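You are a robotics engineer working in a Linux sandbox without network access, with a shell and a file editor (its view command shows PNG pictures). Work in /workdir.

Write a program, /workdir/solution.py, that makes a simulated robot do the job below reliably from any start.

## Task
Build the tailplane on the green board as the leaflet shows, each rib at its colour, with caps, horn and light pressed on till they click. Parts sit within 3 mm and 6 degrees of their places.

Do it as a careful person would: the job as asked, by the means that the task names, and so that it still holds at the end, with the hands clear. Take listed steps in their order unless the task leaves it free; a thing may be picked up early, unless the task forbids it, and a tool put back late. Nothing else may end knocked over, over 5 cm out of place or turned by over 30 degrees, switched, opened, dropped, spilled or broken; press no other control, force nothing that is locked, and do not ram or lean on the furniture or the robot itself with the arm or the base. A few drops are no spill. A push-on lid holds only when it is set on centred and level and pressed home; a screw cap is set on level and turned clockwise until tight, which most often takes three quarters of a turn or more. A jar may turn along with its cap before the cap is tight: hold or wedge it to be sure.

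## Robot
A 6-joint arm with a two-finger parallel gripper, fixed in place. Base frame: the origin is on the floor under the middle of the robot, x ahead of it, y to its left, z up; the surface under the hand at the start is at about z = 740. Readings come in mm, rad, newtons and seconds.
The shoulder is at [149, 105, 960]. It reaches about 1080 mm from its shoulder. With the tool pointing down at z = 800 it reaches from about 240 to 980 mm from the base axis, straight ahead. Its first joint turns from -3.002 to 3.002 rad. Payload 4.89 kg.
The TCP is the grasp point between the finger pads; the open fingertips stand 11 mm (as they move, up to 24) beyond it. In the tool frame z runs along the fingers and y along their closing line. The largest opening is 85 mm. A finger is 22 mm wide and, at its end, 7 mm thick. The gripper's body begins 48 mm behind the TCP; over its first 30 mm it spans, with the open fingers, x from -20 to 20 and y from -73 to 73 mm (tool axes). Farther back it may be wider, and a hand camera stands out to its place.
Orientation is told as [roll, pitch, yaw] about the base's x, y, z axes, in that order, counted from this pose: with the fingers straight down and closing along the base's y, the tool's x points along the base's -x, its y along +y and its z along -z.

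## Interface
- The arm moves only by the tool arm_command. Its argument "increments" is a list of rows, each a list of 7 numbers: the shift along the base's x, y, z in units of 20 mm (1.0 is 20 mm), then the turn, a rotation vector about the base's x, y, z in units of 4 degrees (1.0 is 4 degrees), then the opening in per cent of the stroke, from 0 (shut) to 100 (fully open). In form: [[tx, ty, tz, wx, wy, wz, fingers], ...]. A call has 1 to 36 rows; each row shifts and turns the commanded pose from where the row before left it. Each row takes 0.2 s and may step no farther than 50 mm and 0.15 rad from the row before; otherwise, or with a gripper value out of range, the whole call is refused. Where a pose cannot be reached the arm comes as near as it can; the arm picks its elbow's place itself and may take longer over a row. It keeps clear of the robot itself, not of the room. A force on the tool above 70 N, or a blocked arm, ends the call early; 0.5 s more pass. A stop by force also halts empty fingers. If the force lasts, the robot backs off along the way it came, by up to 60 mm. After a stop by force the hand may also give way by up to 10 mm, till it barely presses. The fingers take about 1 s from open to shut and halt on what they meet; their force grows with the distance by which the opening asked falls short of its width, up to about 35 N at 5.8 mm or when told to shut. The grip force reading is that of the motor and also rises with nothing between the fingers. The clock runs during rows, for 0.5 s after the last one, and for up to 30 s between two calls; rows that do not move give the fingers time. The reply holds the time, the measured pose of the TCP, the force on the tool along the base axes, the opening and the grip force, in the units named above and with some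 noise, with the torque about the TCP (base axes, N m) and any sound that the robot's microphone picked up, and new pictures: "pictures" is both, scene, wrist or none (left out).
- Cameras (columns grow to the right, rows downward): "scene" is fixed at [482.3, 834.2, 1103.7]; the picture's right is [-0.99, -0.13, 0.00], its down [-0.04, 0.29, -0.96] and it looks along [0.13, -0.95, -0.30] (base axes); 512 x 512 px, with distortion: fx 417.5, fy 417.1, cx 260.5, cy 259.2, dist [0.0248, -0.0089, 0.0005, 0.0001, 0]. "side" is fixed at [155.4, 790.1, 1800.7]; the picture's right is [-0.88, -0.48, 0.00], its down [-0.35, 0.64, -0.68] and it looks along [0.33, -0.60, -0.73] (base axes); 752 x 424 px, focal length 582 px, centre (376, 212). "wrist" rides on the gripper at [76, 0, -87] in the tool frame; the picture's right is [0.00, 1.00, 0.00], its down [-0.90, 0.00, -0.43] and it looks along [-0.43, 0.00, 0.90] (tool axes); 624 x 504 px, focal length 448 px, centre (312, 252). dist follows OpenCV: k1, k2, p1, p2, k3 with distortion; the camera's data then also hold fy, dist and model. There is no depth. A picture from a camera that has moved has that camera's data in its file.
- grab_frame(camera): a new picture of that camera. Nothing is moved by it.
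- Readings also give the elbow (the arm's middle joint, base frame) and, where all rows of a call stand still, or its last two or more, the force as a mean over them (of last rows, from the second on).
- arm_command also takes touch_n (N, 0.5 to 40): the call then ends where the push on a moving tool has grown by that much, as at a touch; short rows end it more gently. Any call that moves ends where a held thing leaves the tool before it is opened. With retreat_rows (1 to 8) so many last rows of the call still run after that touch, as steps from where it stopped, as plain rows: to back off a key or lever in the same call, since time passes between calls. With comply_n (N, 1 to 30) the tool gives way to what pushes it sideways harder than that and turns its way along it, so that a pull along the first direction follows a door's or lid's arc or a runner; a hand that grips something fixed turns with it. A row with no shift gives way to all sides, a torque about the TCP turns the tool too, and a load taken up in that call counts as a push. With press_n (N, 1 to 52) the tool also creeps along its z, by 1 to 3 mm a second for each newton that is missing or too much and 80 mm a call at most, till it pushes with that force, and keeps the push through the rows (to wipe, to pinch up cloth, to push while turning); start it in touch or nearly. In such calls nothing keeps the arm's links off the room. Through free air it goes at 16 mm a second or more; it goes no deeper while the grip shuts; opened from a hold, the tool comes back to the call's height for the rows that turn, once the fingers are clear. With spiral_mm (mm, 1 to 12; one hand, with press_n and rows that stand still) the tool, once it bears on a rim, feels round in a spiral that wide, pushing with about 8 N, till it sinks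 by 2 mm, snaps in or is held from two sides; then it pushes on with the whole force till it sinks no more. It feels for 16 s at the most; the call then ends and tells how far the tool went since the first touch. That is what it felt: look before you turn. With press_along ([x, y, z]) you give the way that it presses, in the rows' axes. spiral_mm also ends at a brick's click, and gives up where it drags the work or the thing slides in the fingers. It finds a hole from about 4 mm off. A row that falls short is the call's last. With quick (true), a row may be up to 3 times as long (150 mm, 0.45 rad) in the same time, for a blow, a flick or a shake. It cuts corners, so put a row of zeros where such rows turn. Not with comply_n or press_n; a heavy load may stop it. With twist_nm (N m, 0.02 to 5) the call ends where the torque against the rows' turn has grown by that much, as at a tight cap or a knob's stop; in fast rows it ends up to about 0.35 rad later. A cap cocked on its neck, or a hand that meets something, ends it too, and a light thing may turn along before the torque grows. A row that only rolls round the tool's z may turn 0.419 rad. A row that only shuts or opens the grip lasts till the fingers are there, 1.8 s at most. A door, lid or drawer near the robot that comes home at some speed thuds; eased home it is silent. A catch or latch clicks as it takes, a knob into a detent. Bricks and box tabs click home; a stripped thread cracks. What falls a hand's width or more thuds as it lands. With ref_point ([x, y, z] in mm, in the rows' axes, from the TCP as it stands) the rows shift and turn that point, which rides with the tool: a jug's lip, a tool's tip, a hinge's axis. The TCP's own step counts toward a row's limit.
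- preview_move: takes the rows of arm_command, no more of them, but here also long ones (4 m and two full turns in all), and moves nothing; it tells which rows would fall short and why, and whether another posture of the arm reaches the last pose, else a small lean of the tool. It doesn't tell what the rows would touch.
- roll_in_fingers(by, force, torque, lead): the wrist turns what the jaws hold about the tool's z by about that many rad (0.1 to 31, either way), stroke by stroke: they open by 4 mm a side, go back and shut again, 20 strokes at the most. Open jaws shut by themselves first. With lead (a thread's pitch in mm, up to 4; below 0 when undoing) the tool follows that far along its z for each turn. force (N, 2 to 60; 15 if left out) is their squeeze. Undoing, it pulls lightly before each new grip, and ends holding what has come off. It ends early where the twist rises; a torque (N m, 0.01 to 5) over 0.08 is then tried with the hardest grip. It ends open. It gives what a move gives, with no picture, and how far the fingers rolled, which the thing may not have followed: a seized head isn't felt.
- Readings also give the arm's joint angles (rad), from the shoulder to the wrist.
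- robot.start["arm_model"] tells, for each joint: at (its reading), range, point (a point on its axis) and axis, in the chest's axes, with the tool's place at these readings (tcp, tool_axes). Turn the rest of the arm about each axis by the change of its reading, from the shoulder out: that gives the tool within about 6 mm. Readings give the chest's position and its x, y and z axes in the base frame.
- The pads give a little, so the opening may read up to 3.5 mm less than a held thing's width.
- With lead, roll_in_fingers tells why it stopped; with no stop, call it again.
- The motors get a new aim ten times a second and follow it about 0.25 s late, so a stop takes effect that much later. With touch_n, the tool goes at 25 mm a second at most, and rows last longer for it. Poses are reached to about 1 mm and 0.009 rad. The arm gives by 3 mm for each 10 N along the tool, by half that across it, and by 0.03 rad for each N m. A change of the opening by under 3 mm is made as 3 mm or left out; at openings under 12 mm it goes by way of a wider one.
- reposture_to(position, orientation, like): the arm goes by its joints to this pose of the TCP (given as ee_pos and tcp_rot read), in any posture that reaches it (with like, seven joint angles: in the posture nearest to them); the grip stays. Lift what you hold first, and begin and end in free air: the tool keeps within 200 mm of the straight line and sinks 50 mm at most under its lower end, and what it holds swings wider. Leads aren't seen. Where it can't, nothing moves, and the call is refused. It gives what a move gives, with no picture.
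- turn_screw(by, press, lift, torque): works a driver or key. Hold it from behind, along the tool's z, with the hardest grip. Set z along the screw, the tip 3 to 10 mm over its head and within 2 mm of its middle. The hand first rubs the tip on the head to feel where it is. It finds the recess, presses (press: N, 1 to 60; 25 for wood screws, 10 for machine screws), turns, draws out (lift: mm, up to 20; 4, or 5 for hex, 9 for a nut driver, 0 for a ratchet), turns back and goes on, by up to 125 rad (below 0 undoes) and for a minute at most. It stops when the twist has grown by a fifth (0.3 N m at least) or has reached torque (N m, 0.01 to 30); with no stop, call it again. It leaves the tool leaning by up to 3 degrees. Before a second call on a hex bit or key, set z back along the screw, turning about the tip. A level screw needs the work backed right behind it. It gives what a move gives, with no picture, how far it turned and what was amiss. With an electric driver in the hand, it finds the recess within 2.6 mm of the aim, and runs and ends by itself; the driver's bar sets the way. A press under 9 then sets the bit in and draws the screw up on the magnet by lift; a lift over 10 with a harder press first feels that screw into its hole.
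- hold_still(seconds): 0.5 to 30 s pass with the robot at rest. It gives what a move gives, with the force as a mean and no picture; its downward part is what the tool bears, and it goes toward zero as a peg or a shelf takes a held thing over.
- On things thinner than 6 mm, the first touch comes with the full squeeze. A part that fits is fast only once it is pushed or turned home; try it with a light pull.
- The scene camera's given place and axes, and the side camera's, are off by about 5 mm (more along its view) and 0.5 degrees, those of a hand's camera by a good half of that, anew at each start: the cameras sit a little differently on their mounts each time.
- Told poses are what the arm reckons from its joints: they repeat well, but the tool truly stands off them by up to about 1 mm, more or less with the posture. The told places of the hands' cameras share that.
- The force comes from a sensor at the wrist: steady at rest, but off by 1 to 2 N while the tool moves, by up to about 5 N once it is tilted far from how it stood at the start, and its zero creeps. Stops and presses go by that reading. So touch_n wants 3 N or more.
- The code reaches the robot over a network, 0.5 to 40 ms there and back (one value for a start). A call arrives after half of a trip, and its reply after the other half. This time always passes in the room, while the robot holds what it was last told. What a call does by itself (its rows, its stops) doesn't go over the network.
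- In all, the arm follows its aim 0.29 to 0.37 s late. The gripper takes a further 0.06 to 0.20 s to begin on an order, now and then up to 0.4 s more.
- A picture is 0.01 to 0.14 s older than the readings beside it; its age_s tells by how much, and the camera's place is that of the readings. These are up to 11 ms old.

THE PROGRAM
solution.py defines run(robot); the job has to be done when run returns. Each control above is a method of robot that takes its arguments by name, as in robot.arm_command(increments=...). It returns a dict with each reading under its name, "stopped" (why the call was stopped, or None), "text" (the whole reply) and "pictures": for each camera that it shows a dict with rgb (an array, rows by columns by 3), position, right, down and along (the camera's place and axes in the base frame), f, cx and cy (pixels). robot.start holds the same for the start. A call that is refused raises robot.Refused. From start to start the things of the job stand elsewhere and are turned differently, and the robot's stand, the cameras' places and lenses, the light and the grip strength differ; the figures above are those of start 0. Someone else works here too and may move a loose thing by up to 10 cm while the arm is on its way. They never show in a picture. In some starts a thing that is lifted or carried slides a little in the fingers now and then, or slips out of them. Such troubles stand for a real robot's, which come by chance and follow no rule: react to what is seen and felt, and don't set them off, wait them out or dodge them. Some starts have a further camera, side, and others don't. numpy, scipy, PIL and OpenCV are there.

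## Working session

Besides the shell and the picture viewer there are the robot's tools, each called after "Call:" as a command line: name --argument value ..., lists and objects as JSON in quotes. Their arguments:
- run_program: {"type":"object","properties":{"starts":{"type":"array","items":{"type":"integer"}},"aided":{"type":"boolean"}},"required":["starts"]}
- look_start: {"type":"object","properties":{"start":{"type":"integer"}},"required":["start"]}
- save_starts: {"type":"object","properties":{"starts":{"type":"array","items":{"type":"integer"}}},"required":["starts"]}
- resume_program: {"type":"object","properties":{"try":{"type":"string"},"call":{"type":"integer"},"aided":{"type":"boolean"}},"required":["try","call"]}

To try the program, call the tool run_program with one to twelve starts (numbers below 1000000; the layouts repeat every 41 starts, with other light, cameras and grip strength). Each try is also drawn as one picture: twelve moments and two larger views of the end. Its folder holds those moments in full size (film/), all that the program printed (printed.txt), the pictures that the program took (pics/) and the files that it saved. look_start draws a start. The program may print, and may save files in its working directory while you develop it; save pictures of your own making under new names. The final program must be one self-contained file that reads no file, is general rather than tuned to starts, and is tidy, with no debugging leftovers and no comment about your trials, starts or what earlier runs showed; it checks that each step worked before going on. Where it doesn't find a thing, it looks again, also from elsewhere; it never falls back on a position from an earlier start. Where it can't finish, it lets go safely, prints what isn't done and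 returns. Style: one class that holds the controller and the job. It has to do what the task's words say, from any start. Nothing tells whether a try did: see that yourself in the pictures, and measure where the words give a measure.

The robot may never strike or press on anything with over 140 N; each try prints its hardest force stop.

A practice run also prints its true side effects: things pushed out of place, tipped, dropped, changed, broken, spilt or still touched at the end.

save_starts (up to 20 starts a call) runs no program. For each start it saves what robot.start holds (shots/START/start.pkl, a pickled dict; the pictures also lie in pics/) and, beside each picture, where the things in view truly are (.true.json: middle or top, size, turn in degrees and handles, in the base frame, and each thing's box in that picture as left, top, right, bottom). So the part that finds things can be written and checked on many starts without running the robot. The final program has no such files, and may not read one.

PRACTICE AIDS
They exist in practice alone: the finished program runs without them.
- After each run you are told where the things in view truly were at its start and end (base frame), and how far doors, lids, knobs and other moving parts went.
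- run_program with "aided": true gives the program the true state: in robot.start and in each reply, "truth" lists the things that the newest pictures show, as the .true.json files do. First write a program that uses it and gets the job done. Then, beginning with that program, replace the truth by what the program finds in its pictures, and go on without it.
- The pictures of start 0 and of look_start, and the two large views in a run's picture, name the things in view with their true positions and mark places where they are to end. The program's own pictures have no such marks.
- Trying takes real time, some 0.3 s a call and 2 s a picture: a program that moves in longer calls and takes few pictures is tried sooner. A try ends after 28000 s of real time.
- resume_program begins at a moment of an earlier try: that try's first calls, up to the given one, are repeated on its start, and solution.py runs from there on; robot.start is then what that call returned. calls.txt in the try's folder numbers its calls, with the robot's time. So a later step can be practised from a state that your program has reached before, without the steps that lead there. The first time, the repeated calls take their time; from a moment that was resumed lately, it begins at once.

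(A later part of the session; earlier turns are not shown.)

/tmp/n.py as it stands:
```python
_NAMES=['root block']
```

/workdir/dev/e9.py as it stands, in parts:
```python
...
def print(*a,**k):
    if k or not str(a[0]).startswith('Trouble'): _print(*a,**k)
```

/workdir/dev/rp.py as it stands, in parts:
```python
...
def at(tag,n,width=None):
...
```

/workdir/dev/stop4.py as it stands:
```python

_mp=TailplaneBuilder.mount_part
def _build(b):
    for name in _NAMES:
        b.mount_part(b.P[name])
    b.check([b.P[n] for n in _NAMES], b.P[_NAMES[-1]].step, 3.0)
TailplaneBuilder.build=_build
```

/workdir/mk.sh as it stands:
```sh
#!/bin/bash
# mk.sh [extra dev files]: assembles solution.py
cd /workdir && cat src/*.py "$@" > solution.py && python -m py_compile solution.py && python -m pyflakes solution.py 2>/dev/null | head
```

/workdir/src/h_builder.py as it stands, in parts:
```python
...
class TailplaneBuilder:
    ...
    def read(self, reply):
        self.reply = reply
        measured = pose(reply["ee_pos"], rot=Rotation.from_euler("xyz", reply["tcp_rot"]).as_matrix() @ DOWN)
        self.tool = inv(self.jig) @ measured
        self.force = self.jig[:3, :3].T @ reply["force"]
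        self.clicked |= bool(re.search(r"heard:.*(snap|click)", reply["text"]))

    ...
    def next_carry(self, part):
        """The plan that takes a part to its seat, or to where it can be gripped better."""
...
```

```bash
cd /workdir; ./mk.sh; cat dev/lib.py | head -30; nproc; cat > dev/t30.py <<'E'
from rp import *
import sys,re
from multiprocessing import Pool
def job(tag):
    run=glob.glob(f'/workdir/runs/{tag}')[0]
    L=open(run+'/log.txt').read().split('\n'); out=[]
    for i,l in enumerate(L):
        m=re.match(r'== (.*) \(after #(\d+)',l)
        if not m or 'plan cost' not in L[i+1] or 'PINCH' in L[i+1]: continue
        b=at(tag,int(m[2])); p=b.P[m[1]]
        if p.pose is None: continue
        old=float(L[i+1].split()[2]); t=time.time()
        try: new=b.next_carry(p).cost
        except Trouble: new=99
        if abs(new-old)>0.8: out.append((m[1],m[2],old,round(new,1),round(time.time()-t,1)))
    return tag,out
if __name__=='__main__':
    with Pool(4) as P:
        for r in P.imap(job,sys.argv[1:]): print(r,flush=True)
E
cd dev; OMP_NUM_THREADS=1 timeout 550 python t30.py 035_start45 035_start46 035_start47 035_start48 035_start49 035_start50 031_start41 031_start43
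```

```text
import glob,pickle,time
exec(''.join(open(f).read() for f in sorted(glob.glob('/workdir/src/*.py'))))
def overlay(view,items,zoom=2,crop=True,gain=1.3,pad=25):
    im=np.clip(255*(view.rgb[...,::-1]/255.)**(1/gain),0,255).astype(np.uint8)
    im=cv2.resize(im,None,fx=zoom,fy=zoom,interpolation=cv2.INTER_CUBIC); allp=[]
    for o in items:
        for p,d in zip(o.pixels,o.distinct):
            q=(p+0.5)*zoom-0.5; allp.append(q)
            cv2.circle(im,tuple(np.round(q*16).astype(int).tolist()),12,(255,0,255) if d else (255,128,0),-1,cv2.LINE_AA,4)
    if crop and allp:
        a=np.maximum(np.min(allp,0)-pad,0).astype(int); b=(np.max(allp,0)+pad).astype(int); im=im[a[1]:b[1],a[0]:b[0]]
    return im[::-1,::-1].copy()
def sheet(ims,width=1800,name='/tmp/m.png'):
    rows=[[]]
    for i in ims:
        if rows[-1] and sum(j.shape[1]+3 for j in rows[-1])+i.shape[1]>width: rows.append([])
        rows[-1].append(i)
    R=[]
    for r in rows:
        h=max(i.shape[0] for i in r); R.append(np.hstack([np.pad(i,((0,h-i.shape[0]+3),(0,3),(0,0))) for i in r]))
    w=max(r.shape[1] for r in R)
    cv2.imwrite(name,np.vstack([np.pad(r,((0,0),(0,w-r.shape[1]),(0,0))) for r in R]))
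np.set_printoptions(precision=2,suppress=True,linewidth=150)
def load(path):
    d=pickle.load(open(path,'rb')); vs=[]
    for q in d['views']:
        v=View.__new__(View); v.__dict__.update(q); v.balance(d['gains']); vs.append(v)
    d['views']=vs; return d
def small(v,f=0.6):
    im=v.rgb[...,::-1].copy(); im[v.hand]//=2
2
('035_start45', [])
('035_start46', [])
('035_start47', [('light', '395', 4.7, np.float64(8.7), 5.6)])
('035_start48', [])
('035_start49', [])
('035_start50', [('light', '421', 0.6, np.float64(3.2), 1.2)])
('031_start41', [])
('031_start43', [])
```

```bash
cd /workdir/dev; python res.py 035_start49 270; cd ..; ./mk.sh dev/dbg.py dev/st.py dev/stop4.py /tmp/n.py
```

```text
/workdir/runs/035_start49/state270.pkl
```

Call:
resume_program --try "035_start49" --call 270

```text
start 49: the program ran to its end; ended at 1035 s after 119 calls; force stops 0; side effects: none; picture: runs/037_start49/film.png
truly, at the start (base frame, mm): main spar middle [645.0, -100.0, 758.0], turned -90.0 degrees; hinge spar middle [606.0, 117.0, 754.0], turned -91.0 degrees; red rib middle [726.0, 254.0, 761.0], turned -90.0 degrees; yellow rib middle [724.0, 143.0, 761.0], turned -90.0 degrees; green rib middle [721.0, 328.0, 761.0], turned -90.0 degrees; blue rib middle [719.0, 217.0, 761.0], turned -90.0 degrees; black rib middle [716.0, 291.0, 761.0], turned -90.0 degrees; white rib middle [714.0, 180.0, 761.0], turned -90.0 degrees; root block middle [1048.0, 246.0, 757.0], turned 28.0 degrees; tip block middle [886.0, 325.0, 760.0], turned 79.0 degrees; hinge bracket middle [915.0, 217.0, 754.0], turned 58.0 degrees; hinge bracket middle [868.0, 148.0, 754.0], turned -83.0 degrees; elevator middle [933.0, -553.0, 746.0], turned 174.0 degrees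; stringer middle [847.0, -345.0, 745.0], turned 3.0 degrees; stringer middle [850.0, -395.0, 745.0], turned -2.0 degrees; leading edge rod middle [840.0, -431.0, 750.0], turned 0.0 degrees
truly, at the end (base frame, mm): main spar middle [890.0, -100.0, 766.0], turned 90.0 degrees; hinge spar middle [820.0, -99.0, 766.0], turned -90.0 degrees; red rib middle [881.0, 28.0, 775.0], turned -90.0 degrees; yellow rib middle [878.0, -23.0, 775.0], turned -90.0 degrees; green rib middle [876.0, -74.0, 775.0], turned -90.0 degrees; blue rib middle [874.0, -125.0, 775.0], turned -90.0 degrees; black rib middle [871.0, -176.0, 775.0], turned -90.0 degrees; white rib middle [869.0, -227.0, 775.0], turned -90.0 degrees; root block middle [1112.0, 193.0, 750.0], turned 47.0 degrees; tip block middle [874.0, 332.0, 760.0], turned 79.0 degrees; hinge bracket middle [871.0, 226.0, 754.0], turned 26.0 degrees; hinge bracket middle [868.0, 148.0, 754.0], turned -83.0 degrees; elevator middle [933.0, -553.0, 746.0], turned 174.0 degrees; stringer middle [847.0, -345.0, 745.0], turned 3.0 degrees; stringer middle [850.0, -395.0, 745.0], turned -2.0 degrees; leading edge rod middle [840.0, -431.0, 750.0], turned 0.0 degrees
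Not in place: root block, tip block, root bracket, tip bracket, elevator, root cap, tip cap, front stringer, rear stringer, leading edge rod, light, horn.
```

```bash
cd /workdir; cut -c1-260 runs/037_start49/log.txt | head -120; cat runs/037_start49/printed.txt
```

```text
== root block (after #271, t=594)
   !! #271 next_carry: there is no way to grip the root block 
   !! #271 take: there is no way to grip the root block 
   find_again root block [-303.3  271.9    5. ]
   #273 locate root block        0.83 [-303.  273.    5.] up [0.0, -0.0, 1.0] yaw -153 1s
== root block (after #273, t=598)
   !! #273 next_carry: there is no way to grip the root block 
   !! #273 take: there is no way to grip the root block 
   #273 shove root block
      #274 {} tcp [-344.5  225.6   60.3] F [ 0.8 -0.   1. ] T [-8. -2. 10.] w 0.0  
      #275 {} tcp [-342.8  225.8   54.4] F [1.4 0.4 0.5] T [-8.  4. 20.] w 0.0  
      #276 {} tcp [-343.6  224.7   54.8] F [1.1 0.3 0.7] T [-7.  1. 14.] w 0.0  
      #277 {'touch_n': 4} tcp [-343.6  225.    39. ] F [1.6 0.3 1.3] T [-13.   5.  18.] w 0.0 stopped in row 6: touch 
      #278 {'press_n': 7} tcp [-329.   112.7   12.8] F [0.4 3.  5.1] T [-6.  6. 12.] w 0.0  
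      #279 {} tcp [-330.   114.7   13.3] F [0.8 0.7 0.5] T [-9. -2. 12.] w 0.0  
      #280 {} tcp [-330.   114.9  104.9] F [1.3 0.4 0.7] T [-10.   3.  15.] w 0.0  
   find_again root block [-295.5  217.     4.9]
   #282 locate root block        0.90 [-303.  273.    5.] up [0.0, -0.0, 1.0] yaw -153 1s
== root block (after #282, t=634)
   !! #282 next_carry: there is no way to grip the root block 
   !! #282 take: there is no way to grip the root block 
   #282 shove root block
      #283 {} tcp [-354.9  224.2   64.2] F [1.1 0.3 0.8] T [-9.  0. 16.] w 0.0  
      #284 {} tcp [-354.8  224.    57.8] F [1.1 0.3 1.5] T [-17.  -1.  15.] w 0.0  
      #285 {'touch_n': 4} tcp [-354.7  224.    39.1] F [ 0.8 -0.   1.5] T [-13.  -4.  12.] w 0.0 stopped in row 6: touch 
      #286 {'press_n': 7} tcp [-320.6  114.4   12.8] F [0.1 3.7 6.8] T [-4.  1. 18.] w 0.0  
      #287 {} tcp [-321.3  116.5   13.5] F [1.5 0.5 1.1] T [-16.   5.  18.] w 0.0  
      #288 {} tcp [-321.4  116.6  104.2] F [1.6 0.1 1.1] T [-10.   4.  17.] w 0.0  
   find_again root block [-286.3  217.9    4.9]
   #290 locate root block        0.91 [-303.  273.    5.] up [0.0, -0.0, 1.0] yaw -153 1s
== root block (after #290, t=667)
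   !! #290 next_carry: there is no way to grip the root block 
   !! #290 take: there is no way to grip the root block 
   #290 shove root block
      #291 {} tcp [-353.8  225.2   59.2] F [ 1.4 -0.1  1.1] T [-9.  5. 19.] w 0.0  
      #292 {} tcp [-353.8  225.1   55.5] F [1.2 0.7 0.9] T [-13.   3.  16.] w 0.0  
      #293 {} tcp [-353.8  225.1   55.5] F [0.8 0.7 1. ] T [-15.  -2.  13.] w 0.0  
      #294 {} tcp [-354.4  225.7   54.6] F [1.1 0.2 0.9] T [-8.  1. 14.] w 0.0  
      #295 {'touch_n': 4} tcp [-354.3  225.7   37.7] F [1.  0.2 1.9] T [-10.  -1.  15.] w 0.0 stopped in row 6: touch 
      #296 {'press_n': 7} tcp [-320.3  119.3    8.4] F [-0.8  3.7  7.3] T [-6. -2. 14.] w 0.0  
      #297 {} tcp [-320.3  120.9    9.9] F [1.5 0.4 0.9] T [-11.   5.  18.] w 0.0  
      #298 {} tcp [-320.3  121.2  102.5] F [1.4 0.5 0.3] T [-4.  6. 16.] w 0.0  
   find_again root block [-286.9  219.     5. ]
   #300 locate root block        0.95 [-299.  264.   -2.] up [-0.0, -1.0, -0.0] yaw -158 3s
== root block (after #300, t=699)
   !! #300 next_carry: there is no way to grip the root block 
   !! #300 take: there is no way to grip the root block 
   #300 shove root block
      #301 {} tcp [-321.8  224.5   69.1] F [ 1.6 -0.   1.1] T [-9.  6. 20.] w 0.0  
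      #302 {} tcp [-322.1  224.2   64.4] F [1.  0.2 1.5] T [-16.   0.  11.] w 0.0  
      #303 {'touch_n': 4} tcp [-322.2  224.2   29.5] F [1.3 0.5 1.4] T [-17.   4.  19.] w 0.0 stopped in row 10: touch 
      #304 {'press_n': 7} tcp [-337.   112.2   13.2] F [1.4 3.7 6.5] T [-3.  0. 10.] w 0.0  
      #305 {} tcp [-337.   113.4   14. ] F [1.5 0.3 1. ] T [-11.   7.  18.] w 0.0  
      #306 {} tcp [-336.5  114.4  105.6] F [1.4 0.7 0.8] T [-13.   5.  18.] w 0.0  
   find_again root block [-306.8  208.1   -2. ]
   #308 locate root block        0.95 [-299.  265.   -2.] up [0.0, -1.0, -0.0] yaw -158 3s
== root block (after #308, t=734)
   !! #308 next_carry: there is no way to grip the root block 
   !! #308 take: there is no way to grip the root block 
   #308 shove root block
      #309 {} tcp [-320.   234.1   74.2] F [1.5 0.3 0.8] T [-10.   6.  18.] w 0.0  
      #310 {} tcp [-319.8  234.3   69.7] F [1.6 0.7 0.5] T [-11.   6.  20.] w 0.0  
      #311 {'touch_n': 4} tcp [-319.9  234.    32.6] F [1.7 0.4 1.5] T [-16.   7.  21.] w 0.0 stopped in row 10: touch 
      #312 {'press_n': 7} tcp [-296.   117.5   12.5] F [0.5 5.6 9.1] T [-5.  2. 19.] w 0.0  
      #313 {} tcp [-296.2  118.8   12.6] F [1.2 0.9 1.2] T [-13.   6.  17.] w 0.0  
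      #314 {} tcp [-296.3  118.9  104.9] F [1.4 0.4 0.9] T [-10.   6.  16.] w 0.0  
   find_again root block [-286.4  204.9   -2. ]
   #316 locate tip bracket       0.83 [-324.   18.    2.] up [-0.0, -0.0, 1.0] yaw -154 1s
   #316 locate root block        0.95 [-298.  264.   -2.] up [-0.0, -1.0, -0.0] yaw -159 2s
== root block (after #316, t=772)
   !! #316 next_carry: there is no way to grip the root block 
   !! #316 take: there is no way to grip the root block 
   #316 shove root block
      #317 {} tcp [-309.5  227.7   69.6] F [1.  0.4 1.3] T [-17.  -1.  14.] w 0.0  
      #318 {} tcp [-310.3  228.    65.9] F [ 1.5 -0.   1.1] T [-10.   6.  18.] w 0.0  
      #319 {} tcp [-310.3  228.    65.9] F [1.4 0.1 1.1] T [-12.   5.  17.] w 0.0  
      #320 {} tcp [-309.8  228.3   65.4] F [ 1.3 -0.   1.4] T [-12.   5.  14.] w 0.0  
      #321 {'touch_n': 4} tcp [-309.8  228.    30.1] F [0.8 0.7 1.8] T [-23.  -1.  12.] w 0.0 stopped in row 10: touch 
      #322 {'press_n': 7} tcp [-310.   116.3   13.4] F [2.1 3.8 7. ] T [-8.  9. 19.] w 0.0  
      #323 {} tcp [-310.   117.5   14.2] F [1.2 1.  0.7] T [-18.   3.  16.] w 0.0  
      #324 {} tcp [-310.   117.6  104.8] F [1.3 0.2 0.8] T [-10.   3.  15.] w 0.0  
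   find_again root block [-297.3  206.8   -2. ]
   #326 locate root block        0.95 [-297.  265.   -2.] up [-0.0, -1.0, -0.0] yaw -160 3s
== root block (after #326, t=806)
   !! #326 next_carry: there is no way to grip the root block 
   !! #326 take: there is no way to grip the root block 
   #326 shove root block
      #327 {} tcp [-322.6  222.2   66.5] F [1.2 0.9 1.3] T [-22.   4.  17.] w 0.0  
      #328 {} tcp [-322.9  222.2   62.7] F [1.4 0.8 1.3] T [-20.   5.  18.] w 0.0  
      #329 {'touch_n': 4} tcp [-322.9  222.1   26.7] F [1.4 0.1 1.3] T [-15.   5.  17.] w 0.0 stopped in row 10: touch 
      #330 {'press_n': 7} tcp [-303.   114.3   13.1] F [0.3 3.7 7.6] T [ 0.  5. 18.] w 0.0  
      #331 {} tcp [-304.2  115.6   13.3] F [1.9 0.3 1.6] T [-7.  5. 18.] w 0.0  
      #332 {} tcp [-304.2  115.6  103.4] F [1.5 0.1 0.9] T [-10.   6.  16.] w 0.0  
   find_again root block [-287.3  210.1   -2. ]
   #334 locate root block        0.96 [-298.  264.   -2.] up [-0.0, -1.0, -0.0] yaw -160 3s
== root block (after #334, t=837)
   !! #334 next_carry: there is no way to grip the root block 
   !! #334 take: there is no way to grip the root block 
   #334 shove root block
      #335 {} tcp [-351.4  222.    70.2] F [1.4 0.6 0.8] T [-14.   5.  19.] w 0.0  
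      #336 {} tcp [-351.6  222.2   66.1] F [1.8 1.  1.1] T [-20.  10.  24.] w 0.0  
      #337 {'touch_n': 4} tcp [-351.1  222.4   32. ] F [1.6 0.5 0.9] T [-14.   7.  20.] w 0.0 stopped in row 10: touch 
      #338 {'press_n': 7} tcp [-368.8  109.7   13.2] F [3.1 4.  7. ] T [-8.  7. 20.] w 0.0  
      #339 {} tcp [-368.9  110.8   13.3] F [1.5 0.3 1.2] T [-13.   7.  19.] w 0.0  
      #340 {} tcp [-368.8  111.5  104.4] F [1.3 0.8 0.5] T [-13.   4.  16.] w 0.0  
   find_again root block [-307.3  206.8   -2. ]
   #342 locate root block        0.95 [-298.  265.   -2.] up [-0.0, -1.0, -0.0] yaw -160 3s
== root block (after #342, t=868)
   !! #342 next_carry: there is no way to grip the root block 
   !! #342 take: there is no way to grip the root block 
   #342 shove root block
      #343 {} tcp [-282.1  240.5   70.1] F [1.7 0.9 1.5] T [-24.   7.  22.] w 0.0  
      #344 {} tcp [-280.4  240.1   65.8] F [0.9 0.5 1.1] T [-15.   0.  14.] w 0.0  
      #345 {} tcp [-280.5  240.1   64.6] F [1.6 1.  1.5] T [-24.   7.  21.] w 0.0  
      #346 {'touch_n': 4} tcp [-280.8  240.5   30.5] F [1.7 0.1 1.6] T [-17.   6.  21.] w 0.0 stopped in row 10: touch 
      #347 {'press_n': 7} tcp [-241.6  134.6   12.8] F [-2.1  4.9  8.1] T [-25.  -9.  21.] w 0.0  
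      #348 {} tcp [-241.2  136.1   12.9] F [1.1 0.2 1.2] T [-15.   0.  15.] w 0.0  
      #349 {} tcp [-241.3  136.2  104. ] F [1.5 0.3 0.5] T [-8.  6. 17.] w 0.0  
   find_again root block [-277.8  211.1   -2. ]
   #351 locate root block        0.96 [-298.  265.   -2.] up [-0.0, -1.0, -0.0] yaw -160 3s
Not in place: root block, tip block, root bracket, tip bracket, elevator, root cap, tip cap, front stringer, rear stringer, leading edge rod, light, horn.
```

View /workdir/runs/037_start49/film.png

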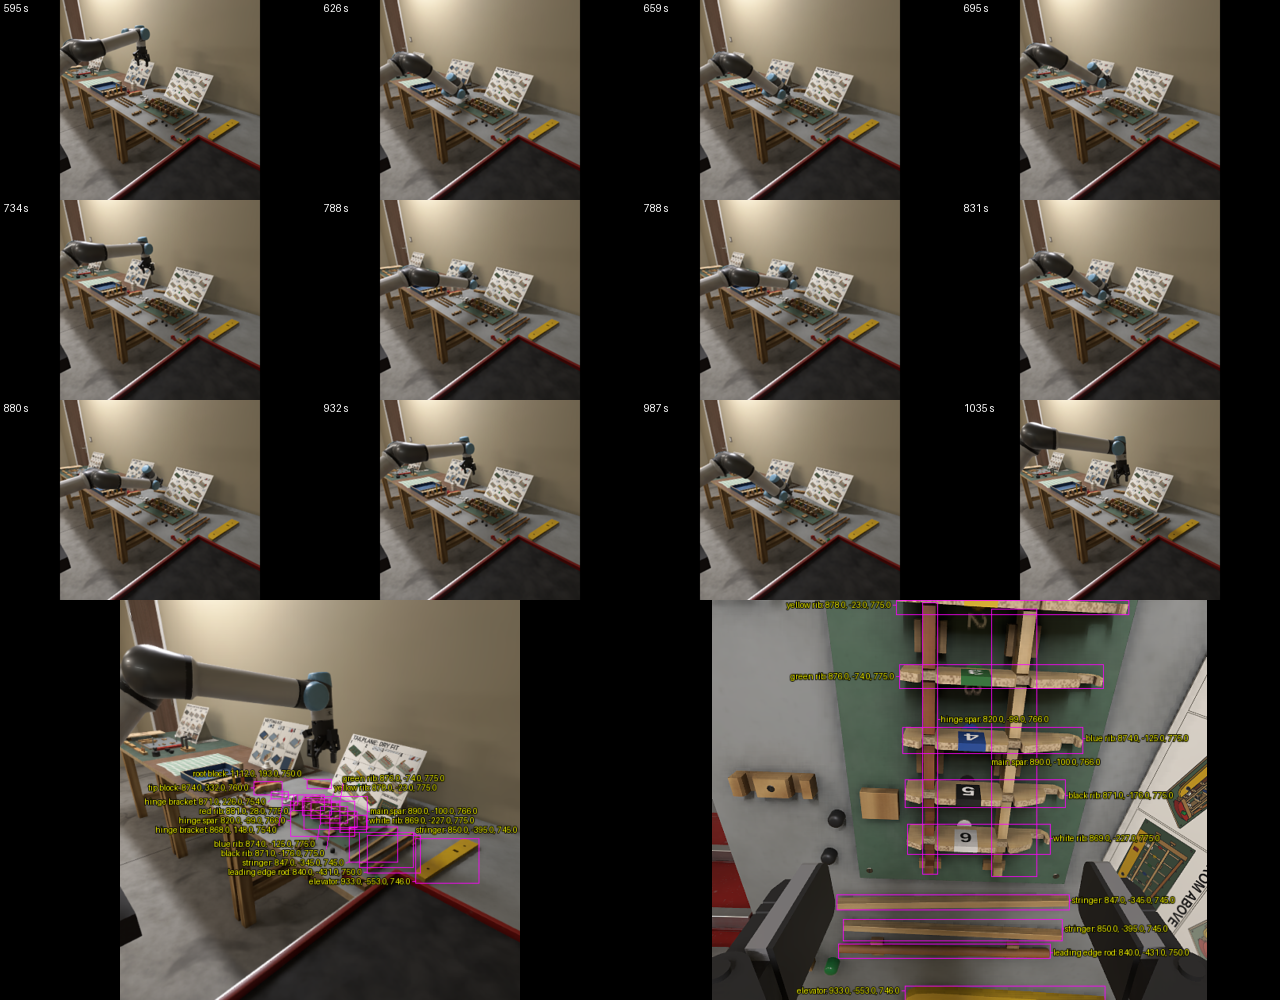

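```bash
cd /workdir; python - <<'E'
import glob,re
for f in sorted(glob.glob('runs/*/log.txt')):
    L=open(f).read().split('\n')
    for i,l in enumerate(L):
        m=re.match(r'\s+#(\d+) shove (.*)',l)
        if not m: continue
        if f.startswith('runs/037'): continue
        prev=[x for x in L[:i] if 'locate '+m[2] in x][-1:]
        nxt=[x for x in L[i:] if 'locate '+m[2] in x][:1]
        t=[x for x in L[i:i+9] if "'touch_n': 4" in x][:1]
        g=lambda x: re.sub(r'\s+',' ',x[0].split(m[2])[1])[:60] if x else None
        print(f[5:17],m[1],m[2],'TOP' if t and 'touch' in t[0].split('}')[1] else 'side',g(prev),'->',g(nxt))
E
cut -c1-200 runs/036_start49/log.txt | head -40
```

```text
019_start6/l 391 root bracket side  0.33 [-145. -2. 26.] up [-0.0, 1.0, 0.0] yaw 90 12s ->  0.16 9s
020_start7/l 508 tip cap side  0.42 [116. -59. -4.] up [-0.19, -0.0, -0.98] yaw -105 7s ->  0.26 6s
020_start7/l 550 tip cap side  0.35 [ 378. -203. -4.] up [-0.0, 0.0, 1.0] yaw 0 7s ->  0.37 [ 382. -218. -4.] up [0.0, -0.0, 1.0] yaw -0 7s
021_start11/ 67 main spar side  0.47 [689. 45. 9.] up [-0.07, 0.62, -0.78] yaw 87 9s -> None
021_start12/ 114 red rib side  0.83 [-282. -52. 10.] up [-0.11, -0.77, 0.63] yaw 105 12s ->  0.84 [-275. -84. 14.] up [-0.16, -0.74, 0.66] yaw 103 12s
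021_start12/ 129 red rib side  0.84 [-275. -84. 14.] up [-0.16, -0.74, 0.66] yaw 103 12s ->  0.66 [-267. -72. 10.] up [-0.14, -0.88, 0.45] yaw 96 11s
021_start12/ 144 red rib side  0.66 [-267. -72. 10.] up [-0.14, -0.88, 0.45] yaw 96 11s ->  0.70 [-262. -72. 7.] up [-0.13, -0.94, 0.33] yaw 91 12s
021_start12/ 159 red rib side  0.70 [-262. -72. 7.] up [-0.13, -0.94, 0.33] yaw 91 12s ->  0.69 [-262. -73. 7.] up [-0.13, -0.94, 0.31] yaw 91 11s
021_start12/ 175 red rib side  0.69 [-262. -73. 7.] up [-0.13, -0.94, 0.31] yaw 91 11s ->  0.67 [-262. -74. 7.] up [-0.13, -0.94, 0.3] yaw 91 12s
021_start12/ 190 red rib side  0.67 [-262. -74. 7.] up [-0.13, -0.94, 0.3] yaw 91 12s ->  0.72 [-262. -74. 7.] up [-0.13, -0.95, 0.3] yaw 91 11s
021_start12/ 205 red rib side  0.72 [-262. -74. 7.] up [-0.13, -0.95, 0.3] yaw 91 11s ->  0.71 [-262. -74. 8.] up [-0.13, -0.94, 0.31] yaw 91 10s
021_start12/ 220 red rib side  0.71 [-262. -74. 8.] up [-0.13, -0.94, 0.31] yaw 91 10s ->  0.69 [-262. -74. 7.] up [-0.13, -0.94, 0.3] yaw 91 11s
021_start12/ 235 red rib side  0.69 [-262. -74. 7.] up [-0.13, -0.94, 0.3] yaw 91 11s ->  0.72 [-262. -75. 7.] up [-0.13, -0.94, 0.3] yaw 91 11s
021_start12/ 250 red rib side  0.72 [-262. -75. 7.] up [-0.13, -0.94, 0.3] yaw 91 11s -> None
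021_start12/ 339 blue rib side  0.75 [-225. -79. 3.] up [0.0, -0.67, 0.74] yaw 100 12s ->  0.74 [-231. -63. 3.] up [-0.0, -0.7, 0.71] yaw 104 10s
021_start12/ 354 blue rib side  0.74 [-231. -63. 3.] up [-0.0, -0.7, 0.71] yaw 104 10s ->  0.74 [-240. -71. 5.] up [-0.0, -0.5, 0.86] yaw 123 12s
021_start12/ 473 white rib side  0.75 [-93. -44. 32.] up [0.17, 0.7, 0.69] yaw 109 12s ->  0.73 [-89. -56. 29.] up [0.09, 0.69, 0.71] yaw 107 12s
021_start12/ 489 white rib side  0.73 [-89. -56. 29.] up [0.09, 0.69, 0.71] yaw 107 12s ->  0.72 [-95. -57. 27.] up [0.02, 0.7, 0.71] yaw 96 13s
021_start12/ 503 white rib side  0.72 [-95. -57. 27.] up [0.02, 0.7, 0.71] yaw 96 13s ->  0.69 [-95. -57. 27.] up [0.05, 0.75, 0.66] yaw 97 13s
021_start12/ 517 white rib side  0.69 [-95. -57. 27.] up [0.05, 0.75, 0.66] yaw 97 13s ->  0.74 [-95. -56. 27.] up [0.07, 0.8, 0.6] yaw 97 13s
021_start12/ 532 white rib side  0.74 [-95. -56. 27.] up [0.07, 0.8, 0.6] yaw 97 13s ->  0.72 [-95. -56. 27.] up [0.06, 0.78, 0.62] yaw 97 13s
021_start12/ 547 white rib side  0.72 [-95. -56. 27.] up [0.06, 0.78, 0.62] yaw 97 13s ->  0.71 [-95. -56. 26.] up [0.05, 0.77, 0.64] yaw 97 12s
021_start12/ 561 white rib side  0.71 [-95. -56. 26.] up [0.05, 0.77, 0.64] yaw 97 12s ->  0.73 [-96. -56. 26.] up [0.04, 0.76, 0.65] yaw 96 12s
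021_start12/ 577 white rib side  0.73 [-96. -56. 26.] up [0.04, 0.76, 0.65] yaw 96 12s ->  0.72 [-98. -56. 25.] up [0.01, 0.77, 0.64] yaw 94 13s
021_start12/ 591 white rib side  0.72 [-98. -56. 25.] up [0.01, 0.77, 0.64] yaw 94 13s ->  0.71 [-98. -56. 27.] up [0.0, 0.54, 0.84] yaw 95 14s
022_start11/ 347 black rib side  0.58 [-259. -97. 6.] up [-0.0, 1.0, 0.0] yaw 91 14s ->  0.54 [-219. -115. 6.] up [-0.03, 1.0, -0.06] yaw 53 12s
023_start14/ 258 root bracket side  0.64 [-102. -24. 12.] up [-0.17, 0.0, -0.99] yaw 91 12s ->  0.61 [-103. -21. 10.] up [-0.17, 0.0, -0.99] yaw 91 12s
025_start16/ 346 rear stringer side  0.77 [578. 42. -7.] up [0.0, 0.0, 1.0] yaw 112 1s ->  0.76 [578. 42. -7.] up [-0.0, -0.0, 1.0] yaw 112 0s
025_start16/ 349 rear stringer side  0.76 [578. 42. -7.] up [-0.0, -0.0, 1.0] yaw 112 0s ->  0.75 [578. 42. -7.] up [-0.0, -0.0, 1.0] yaw 112 1s
025_start16/ 352 rear stringer side  0.75 [578. 42. -7.] up [-0.0, -0.0, 1.0] yaw 112 1s ->  0.77 [579. 42. -7.] up [-0.0, -0.0, 1.0] yaw 112 1s
025_start16/ 355 rear stringer side  0.77 [579. 42. -7.] up [-0.0, -0.0, 1.0] yaw 112 1s ->  0.73 [579. 42. -7.] up [-0.0, -0.0, 1.0] yaw 112 0s
025_start16/ 364 rear stringer side  0.73 [579. 42. -7.] up [-0.0, -0.0, 1.0] yaw 112 0s ->  0.75 [579. 42. -7.] up [-0.0, -0.0, 1.0] yaw 112 0s
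025_start16/ 367 rear stringer side  0.75 [579. 42. -7.] up [-0.0, -0.0, 1.0] yaw 112 0s ->  0.74 [578. 42. -7.] up [-0.0, -0.0, 1.0] yaw 112 0s
025_start16/ 370 rear stringer side  0.74 [578. 42. -7.] up [-0.0, -0.0, 1.0] yaw 112 0s ->  0.74 [578. 42. -7.] up [-0.0, -0.0, 1.0] yaw 112 0s
025_start16/ 373 rear stringer side  0.74 [578. 42. -7.] up [-0.0, -0.0, 1.0] yaw 112 0s ->  0.76 [578. 42. -7.] up [-0.0, -0.0, 1.0] yaw 112 1s
025_start16/ 376 rear stringer side  0.76 [578. 42. -7.] up [-0.0, -0.0, 1.0] yaw 112 1s ->  0.75 [578. 42. -7.] up [-0.0, -0.0, 1.0] yaw 112 0s
025_start16/ 379 rear stringer side  0.75 [578. 42. -7.] up [-0.0, -0.0, 1.0] yaw 112 0s ->  0.73 [578. 42. -7.] up [-0.0, -0.0, 1.0] yaw 112 1s
025_start16/ 388 rear stringer side  0.73 [578. 42. -7.] up [-0.0, -0.0, 1.0] yaw 112 1s ->  0.74 [578. 42. -7.] up [-0.0, -0.0, 1.0] yaw 112 0s
025_start16/ 391 rear stringer side  0.74 [578. 42. -7.] up [-0.0, -0.0, 1.0] yaw 112 0s ->  0.76 [579. 42. -7.] up [-0.0, -0.0, 1.0] yaw 112 1s
025_start16/ 394 rear stringer side  0.76 [579. 42. -7.] up [-0.0, -0.0, 1.0] yaw 112 1s ->  0.74 [578. 42. -7.] up [-0.0, -0.0, 1.0] yaw 112 0s
025_start16/ 397 rear stringer side  0.74 [578. 42. -7.] up [-0.0, -0.0, 1.0] yaw 112 0s ->  0.76 [579. 42. -7.] up [-0.0, -0.0, 1.0] yaw 112 1s
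025_start16/ 400 rear stringer side  0.76 [579. 42. -7.] up [-0.0, -0.0, 1.0] yaw 112 1s ->  0.76 [578. 42. -7.] up [-0.0, -0.0, 1.0] yaw 112 1s
025_start16/ 403 rear stringer side  0.76 [578. 42. -7.] up [-0.0, -0.0, 1.0] yaw 112 1s -> None
026_start10/ 289 root bracket side  0.82 [-270. 238. 2.] up [0.0, 0.0, 1.0] yaw 120 2s ->  0.76 [-251. 212. 2.] up [0.0, -0.0, 1.0] yaw 123 1s
026_start17/ 243 elevator side  0.80 [477. -29. -6.] up [0.0, -0.0, 1.0] yaw 113 3s ->  0.81 [431. -55. -6.] up [0.0, -0.0, 1.0] yaw 109 2s
026_start8/l 159 root block side  0.88 [-346. 193. 5.] up [0.0, -0.0, 1.0] yaw -152 2s ->  0.90 [-272. 95. 5.] up [0.0, 0.0, 1.0] yaw -134 1s
028_start16/ 393 rear stringer side None ->  0.88 [421. -45. -6.] up [-0.0, 0.0, 1.0] yaw 113 1s
029_start17/ 257 elevator side  0.83 [477. -29. -6.] up [-0.0, -0.0, 1.0] yaw 113 3s ->  0.76 [424. -56. -6.] up [-0.0, -0.0, 1.0] yaw 101 2s
029_start8/l 162 root block side  0.88 [-346. 193. 5.] up [0.0, -0.0, 1.0] yaw -152 2s ->  0.91 [-268. 99. 5.] up [0.0, -0.0, 1.0] yaw -142 1s
035_start49/ 258 root block side  0.58 [-349. 200. -2.] up [-0.0, 1.0, 0.0] yaw -152 7s ->  0.91 [-303. 272. 5.] up [0.0, -0.0, 1.0] yaw -153 1s
035_start49/ 270 root block TOP  0.91 [-303. 272. 5.] up [0.0, -0.0, 1.0] yaw -153 1s ->  0.89 [-303. 272. 5.] up [0.0, -0.0, 1.0] yaw -153 1s
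035_start49/ 278 root block TOP  0.89 [-303. 272. 5.] up [0.0, -0.0, 1.0] yaw -153 1s ->  0.88 [-303. 273. 5.] up [0.0, -0.0, 1.0] yaw -153 1s
035_start49/ 286 root block TOP  0.88 [-303. 273. 5.] up [0.0, -0.0, 1.0] yaw -153 1s ->  0.89 [-303. 273. 5.] up [0.0, -0.0, 1.0] yaw -153 1s
035_start49/ 296 root block side  0.89 [-303. 273. 5.] up [0.0, -0.0, 1.0] yaw -153 1s ->  0.85 [-303. 274. 5.] up [0.0, -0.0, 1.0] yaw -153 1s
035_start49/ 304 root block TOP  0.85 [-303. 274. 5.] up [0.0, -0.0, 1.0] yaw -153 1s ->  0.89 [-303. 273. 5.] up [0.0, -0.0, 1.0] yaw -153 1s
035_start49/ 312 root block TOP  0.89 [-303. 273. 5.] up [0.0, -0.0, 1.0] yaw -153 1s ->  0.88 [-303. 273. 5.] up [0.0, -0.0, 1.0] yaw -153 1s
035_start49/ 320 root block TOP  0.88 [-303. 273. 5.] up [0.0, -0.0, 1.0] yaw -153 1s ->  0.90 [-303. 274. 5.] up [0.0, -0.0, 1.0] yaw -153 1s
035_start49/ 328 root block TOP  0.90 [-303. 274. 5.] up [0.0, -0.0, 1.0] yaw -153 1s ->  0.89 [-303. 274. 5.] up [0.0, -0.0, 1.0] yaw -153 1s
035_start49/ 336 root block side  0.89 [-303. 274. 5.] up [0.0, -0.0, 1.0] yaw -153 1s ->  0.91 [-303. 274. 5.] up [0.0, -0.0, 1.0] yaw -153 1s
035_start49/ 344 root block side  0.91 [-303. 274. 5.] up [0.0, -0.0, 1.0] yaw -153 1s ->  0.88 [-303. 274. 5.] up [0.0, -0.0, 1.0] yaw -153 1s
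035_start49/ 352 root block TOP  0.88 [-303. 274. 5.] up [0.0, -0.0, 1.0] yaw -153 1s ->  0.89 [-303. 274. 5.] up [0.0, -0.0, 1.0] yaw -153 1s
035_start49/ 360 root block TOP  0.89 [-303. 274. 5.] up [0.0, -0.0, 1.0] yaw -153 1s ->  0.91 [-304. 274. 5.] up [0.0, -0.0, 1.0] yaw -153 1s
035_start49/ 368 root block TOP  0.91 [-304. 274. 5.] up [0.0, -0.0, 1.0] yaw -153 1s ->  0.89 [-304. 275. 5.] up [0.0, -0.0, 1.0] yaw -153 1s
035_start49/ 398 root block side  0.89 [-304. 275. 5.] up [0.0, -0.0, 1.0] yaw -153 1s ->  0.88 [-303. 275. 5.] up [0.0, -0.0, 1.0] yaw -153 1s
035_start49/ 406 root block TOP  0.88 [-303. 275. 5.] up [0.0, -0.0, 1.0] yaw -153 1s ->  0.87 [-303. 275. 5.] up [0.0, -0.0, 1.0] yaw -153 0s
035_start49/ 416 root block TOP  0.87 [-303. 275. 5.] up [0.0, -0.0, 1.0] yaw -153 0s ->  0.90 [-304. 275. 5.] up [0.0, -0.0, 1.0] yaw -153 1s
035_start49/ 424 root block TOP  0.90 [-304. 275. 5.] up [0.0, -0.0, 1.0] yaw -153 1s ->  0.88 [-304. 276. 5.] up [0.0, -0.0, 1.0] yaw -153 1s
035_start49/ 433 root block TOP  0.88 [-304. 276. 5.] up [0.0, -0.0, 1.0] yaw -153 1s ->  0.88 [-304. 276. 5.] up [0.0, -0.0, 1.0] yaw -153 1s
035_start49/ 441 root block side  0.88 [-304. 276. 5.] up [0.0, -0.0, 1.0] yaw -153 1s ->  0.89 [-304. 276. 5.] up [0.0, -0.0, 1.0] yaw -153 1s
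035_start49/ 450 root block TOP  0.89 [-304. 276. 5.] up [0.0, -0.0, 1.0] yaw -153 1s ->  0.88 [-304. 276. 5.] up [0.0, -0.0, 1.0] yaw -153 1s
035_start49/ 458 root block TOP  0.88 [-304. 276. 5.] up [0.0, -0.0, 1.0] yaw -153 1s ->  0.87 [-304. 277. 5.] up [0.0, -0.0, 1.0] yaw -154 1s
035_start49/ 466 root block TOP  0.87 [-304. 277. 5.] up [0.0, -0.0, 1.0] yaw -154 1s ->  0.88 [-304. 277. 5.] up [0.0, -0.0, 1.0] yaw -154 1s
035_start49/ 474 root block TOP  0.88 [-304. 277. 5.] up [0.0, -0.0, 1.0] yaw -154 1s ->  0.90 [-304. 277. 5.] up [0.0, -0.0, 1.0] yaw -154 1s
035_start49/ 483 root block TOP  0.90 [-304. 277. 5.] up [0.0, -0.0, 1.0] yaw -154 1s ->  0.88 [-304. 277. 5.] up [0.0, -0.0, 1.0] yaw -154 1s
035_start49/ 491 root block TOP  0.88 [-304. 277. 5.] up [0.0, -0.0, 1.0] yaw -154 1s ->  0.89 [-304. 277. 5.] up [0.0, -0.0, 1.0] yaw -154 1s
035_start49/ 499 root block TOP  0.89 [-304. 277. 5.] up [0.0, -0.0, 1.0] yaw -154 1s ->  0.87 [-304. 278. 5.] up [0.0, -0.0, 1.0] yaw -154 1s
035_start49/ 507 root block TOP  0.87 [-304. 278. 5.] up [0.0, -0.0, 1.0] yaw -154 1s ->  0.88 [-304. 278. 5.] up [0.0, -0.0, 1.0] yaw -154 1s
035_start49/ 522 root block side  0.88 [-304. 278. 5.] up [0.0, -0.0, 1.0] yaw -154 1s ->  0.89 [-304. 278. 5.] up [0.0, -0.0, 1.0] yaw -154 1s
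035_start49/ 530 root block TOP  0.89 [-304. 278. 5.] up [0.0, -0.0, 1.0] yaw -154 1s ->  0.88 [-303. 279. 5.] up [0.0, -0.0, 1.0] yaw -154 1s
035_start49/ 538 root block TOP  0.88 [-303. 279. 5.] up [0.0, -0.0, 1.0] yaw -154 1s ->  0.85 [-304. 279. 5.] up [0.0, -0.0, 1.0] yaw -154 1s
035_start49/ 548 root block side  0.85 [-304. 279. 5.] up [0.0, -0.0, 1.0] yaw -154 1s ->  0.87 [-304. 279. 5.] up [0.0, -0.0, 1.0] yaw -154 1s
035_start49/ 556 root block TOP  0.87 [-304. 279. 5.] up [0.0, -0.0, 1.0] yaw -154 1s ->  0.87 [-304. 279. 5.] up [0.0, -0.0, 1.0] yaw -154 1s
035_start49/ 564 root block TOP  0.87 [-304. 279. 5.] up [0.0, -0.0, 1.0] yaw -154 1s ->  0.87 [-304. 280. 5.] up [0.0, -0.0, 1.0] yaw -154 1s
035_start49/ 573 root block side  0.87 [-304. 280. 5.] up [0.0, -0.0, 1.0] yaw -154 1s ->  0.86 [-303. 280. 5.] up [0.0, -0.0, 1.0] yaw -155 1s
035_start49/ 581 root block side  0.86 [-303. 280. 5.] up [0.0, -0.0, 1.0] yaw -155 1s ->  0.85 [-303. 281. 5.] up [0.0, -0.0, 1.0] yaw -155 1s
035_start49/ 589 root block side  0.85 [-303. 281. 5.] up [0.0, -0.0, 1.0] yaw -155 1s ->  0.87 [-303. 280. 5.] up [0.0, -0.0, 1.0] yaw -155 1s
035_start49/ 598 root block TOP  0.87 [-303. 280. 5.] up [0.0, -0.0, 1.0] yaw -155 1s ->  0.89 [-303. 281. 5.] up [0.0, -0.0, 1.0] yaw -155 1s
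035_start49/ 607 root block TOP  0.89 [-303. 281. 5.] up [0.0, -0.0, 1.0] yaw -155 1s ->  0.86 [-304. 281. 5.] up [0.0, -0.0, 1.0] yaw -155 1s
035_start49/ 616 root block TOP  0.86 [-304. 281. 5.] up [0.0, -0.0, 1.0] yaw -155 1s ->  0.88 [-303. 281. 5.] up [0.0, -0.0, 1.0] yaw -155 1s
035_start49/ 626 root block TOP  0.88 [-303. 281. 5.] up [0.0, -0.0, 1.0] yaw -155 1s ->  0.90 [-303. 281. 5.] up [0.0, -0.0, 1.0] yaw -155 1s
035_start49/ 634 root block TOP  0.90 [-303. 281. 5.] up [0.0, -0.0, 1.0] yaw -155 1s -> None
036_start49/ 273 root block side  0.86 [-303. 273. 5.] up [0.0, -0.0, 1.0] yaw -153 1s ->  0.88 [-303. 272. 5.] up [0.0, -0.0, 1.0] yaw -153 1s
036_start49/ 281 root block side  0.88 [-303. 272. 5.] up [0.0, -0.0, 1.0] yaw -153 1s ->  0.91 [-303. 272. 5.] up [0.0, -0.0, 1.0] yaw -153 1s
036_start49/ 289 root block side  0.91 [-303. 272. 5.] up [0.0, -0.0, 1.0] yaw -153 1s ->  0.88 [-303. 272. 5.] up [0.0, -0.0, 1.0] yaw -153 1s
036_start49/ 297 root block side  0.88 [-303. 272. 5.] up [0.0, -0.0, 1.0] yaw -153 1s ->  0.90 [-303. 272. 5.] up [0.0, -0.0, 1.0] yaw -153 1s
036_start49/ 305 root block side  0.90 [-303. 272. 5.] up [0.0, -0.0, 1.0] yaw -153 1s ->  0.89 [-303. 272. 5.] up [0.0, -0.0, 1.0] yaw -153 1s
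036_start49/ 313 root block side  0.89 [-303. 272. 5.] up [0.0, -0.0, 1.0] yaw -153 1s ->  0.90 [-303. 272. 5.] up [0.0, -0.0, 1.0] yaw -153 1s
036_start49/ 323 root block side  0.90 [-303. 272. 5.] up [0.0, -0.0, 1.0] yaw -153 1s ->  0.86 [-303. 272. 5.] up [0.0, -0.0, 1.0] yaw -153 1s
036_start49/ 331 root block side  0.86 [-303. 272. 5.] up [0.0, -0.0, 1.0] yaw -153 1s ->  0.89 [-303. 272. 5.] up [0.0, -0.0, 1.0] yaw -153 1s
036_start49/ 339 root block side  0.89 [-303. 272. 5.] up [0.0, -0.0, 1.0] yaw -153 1s ->  0.86 [-303. 272. 5.] up [0.0, -0.0, 1.0] yaw -153 1s
036_start49/ 347 root block side  0.86 [-303. 272. 5.] up [0.0, -0.0, 1.0] yaw -153 1s ->  0.87 [-303. 272. 5.] up [0.0, -0.0, 1.0] yaw -153 1s
036_start49/ 355 root block side  0.87 [-303. 272. 5.] up [0.0, -0.0, 1.0] yaw -153 1s ->  0.91 [-303. 272. 5.] up [0.0, -0.0, 1.0] yaw -153 1s
036_start49/ 363 root block side  0.91 [-303. 272. 5.] up [0.0, -0.0, 1.0] yaw -153 1s ->  0.86 [-303. 272. 5.] up [0.0, -0.0, 1.0] yaw -153 1s
036_start49/ 372 root block side  0.86 [-303. 272. 5.] up [0.0, -0.0, 1.0] yaw -153 1s -> None
== root block (after #271, t=594)
   !! #271 next_carry: there is no way to grip the root block 
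   !! #271 take: there is no way to grip the root block 
   find_again root block [-303.3  271.9    5. ]
   #273 locate root block        0.86 [-303.  273.    5.] up [0.0, -0.0, 1.0] yaw -153 1s
== root block (after #273, t=598)
   !! #273 next_carry: there is no way to grip the root block 
   !! #273 take: there is no way to grip the root block 
   #273 shove root block
      #274 {} tcp [-288.   250.7   96.9] F [1.7 0.5 1.6] T [-20.  -1.  25.] w 0.0  
      #275 {} tcp [-287.4  250.9   92.9] F [1.7 0.8 1.4] T [-20.  -2.  26.] w 0.0  
      #276 {'touch_n': 4} tcp [-287.4  250.9   59.8] F [0.9 0.4 1. ] T [-13.  -5.  14.] w 0.0  the forearm leant on something, up to 22 N
      #277 {'touch_n': 14} tcp [-273.5  137.7   53.4] F [1.6 0.5 1.3] T [-18.   1.  24.] w 0.0  the forearm leant on something, up to 42 N | hardest press of base, trunk or arm so far: 40 N
      #278 {} tcp [-274.3  140.2   55.9] F [1.8 0.3 0.9] T [-13.   1.  25.] w 0.0  hardest press of base, trunk or arm so far: 40 N
      #279 {} tcp [-275.1  139.8  117.2] F [1.7 0.2 0.7] T [-7.  2. 23.] w 0.0  hardest press of base, trunk or arm so far: 40 N
   find_again root block [-295.9  216.5    4.9]
      #280 {} tcp [-273.4   98.3  221.4] F [0.1 0.7 0.4] T [-10.  -2.   1.] w 84.9  hardest press of base, trunk or arm so far: 40 N
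   #281 locate root block        0.88 [-303.  272.    5.] up [0.0, -0.0, 1.0] yaw -153 1s
== root block (after #281, t=626)
   !! #281 next_carry: there is no way to grip the root block 
   !! #281 take: there is no way to grip the root block 
   #281 shove root block
      #282 {} tcp [-308.6  249.4   97.6] F [1.7 0.2 1.7] T [-20.   0.  24.] w 0.0  hardest press of base, trunk or arm so far: 40 N
      #283 {} tcp [-309.2  250.1   91.9] F [1.6 0.3 0.9] T [-10.   0.  23.] w 0.0  hardest press of base, trunk or arm so far: 40 N
      #284 {'touch_n': 4} tcp [-309.1  250.5   60.4] F [1.3 0.6 1.7] T [-23.  -4.  21.] w 0.0  the forearm leant on something, up to 25 N | hardest press of base, trunk or arm so far: 40 N
      #285 {'touch_n': 14} tcp [-271.8  132.9   52.7] F [1.3 0.8 1. ] T [-15.  -2.  21.] w 0.0  the forearm leant on something, up to 53 N | hardest press of base, trunk or arm so far: 52 N
      #286 {} tcp [-272.8  134.8   54.6] F [1.6 0.4 1.4] T [-18.   0.  23.] w 0.0  hardest press of base, trunk or arm so far: 52 N
      #287 {} tcp [-272.6  134.8  119.1] F [1.3 0.6 1.4] T [-18.  -2.  19.] w 0.0  hardest press of base, trunk or arm so far: 52 N
   find_again root block [-284.9  213.9    4.9]
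      #288 {} tcp [-262.2   94.7  221.3] F [-0.3  0.   0.1] T [ 1. -8. -3.] w 85.2  hardest press of base, trunk or arm so far: 52 N
   #289 locate root block        0.91 [-303.  272.    5.] up [0.0, -0.0, 1.0] yaw -153 1s
== root block (after #289, t=653)
   !! #289 next_carry: there is no way to grip the root block 
   !! #289 take: there is no way to grip the root block 
   #289 shove root block
      #290 {} tcp [-295.6  247.7   91.4] F [1.9 0.5 1.7] T [-23.   2.  28.] w 0.0  hardest press of base, trunk or arm so far: 52 N
      #291 {} tcp [-294.9  248.9   87.5] F [1.8 0.4 1.3] T [-17.   1.  27.] w 0.0  hardest press of base, trunk or arm so far: 52 N
      #292 {'touch_n': 4} tcp [-295.1  249.9   62.4] F [1.3 0.1 1.8] T [-19.  -5.  20.] w 0.0  the forearm leant on something, up to 44 N | hardest press of base, trunk or arm so far: 52 N
      #293 {'touch_n': 14} tcp [-272.1  173.1   57.5] F [1.2 0.8 0.7] T [-11.  -1.  20.] w 0.0 stopped in row 18: the arm was blocked (forearm on something outside); the commanded pose is now the meas
      #294 {} tcp [-272.4  175.5   58. ] F [ 1.4 -0.   1.2] T [-11.  -3.  21.] w 0.0  the forearm leant on something, up to 8 N | hardest press of base, trunk or arm so far: 66 N | stops so far: 1
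```

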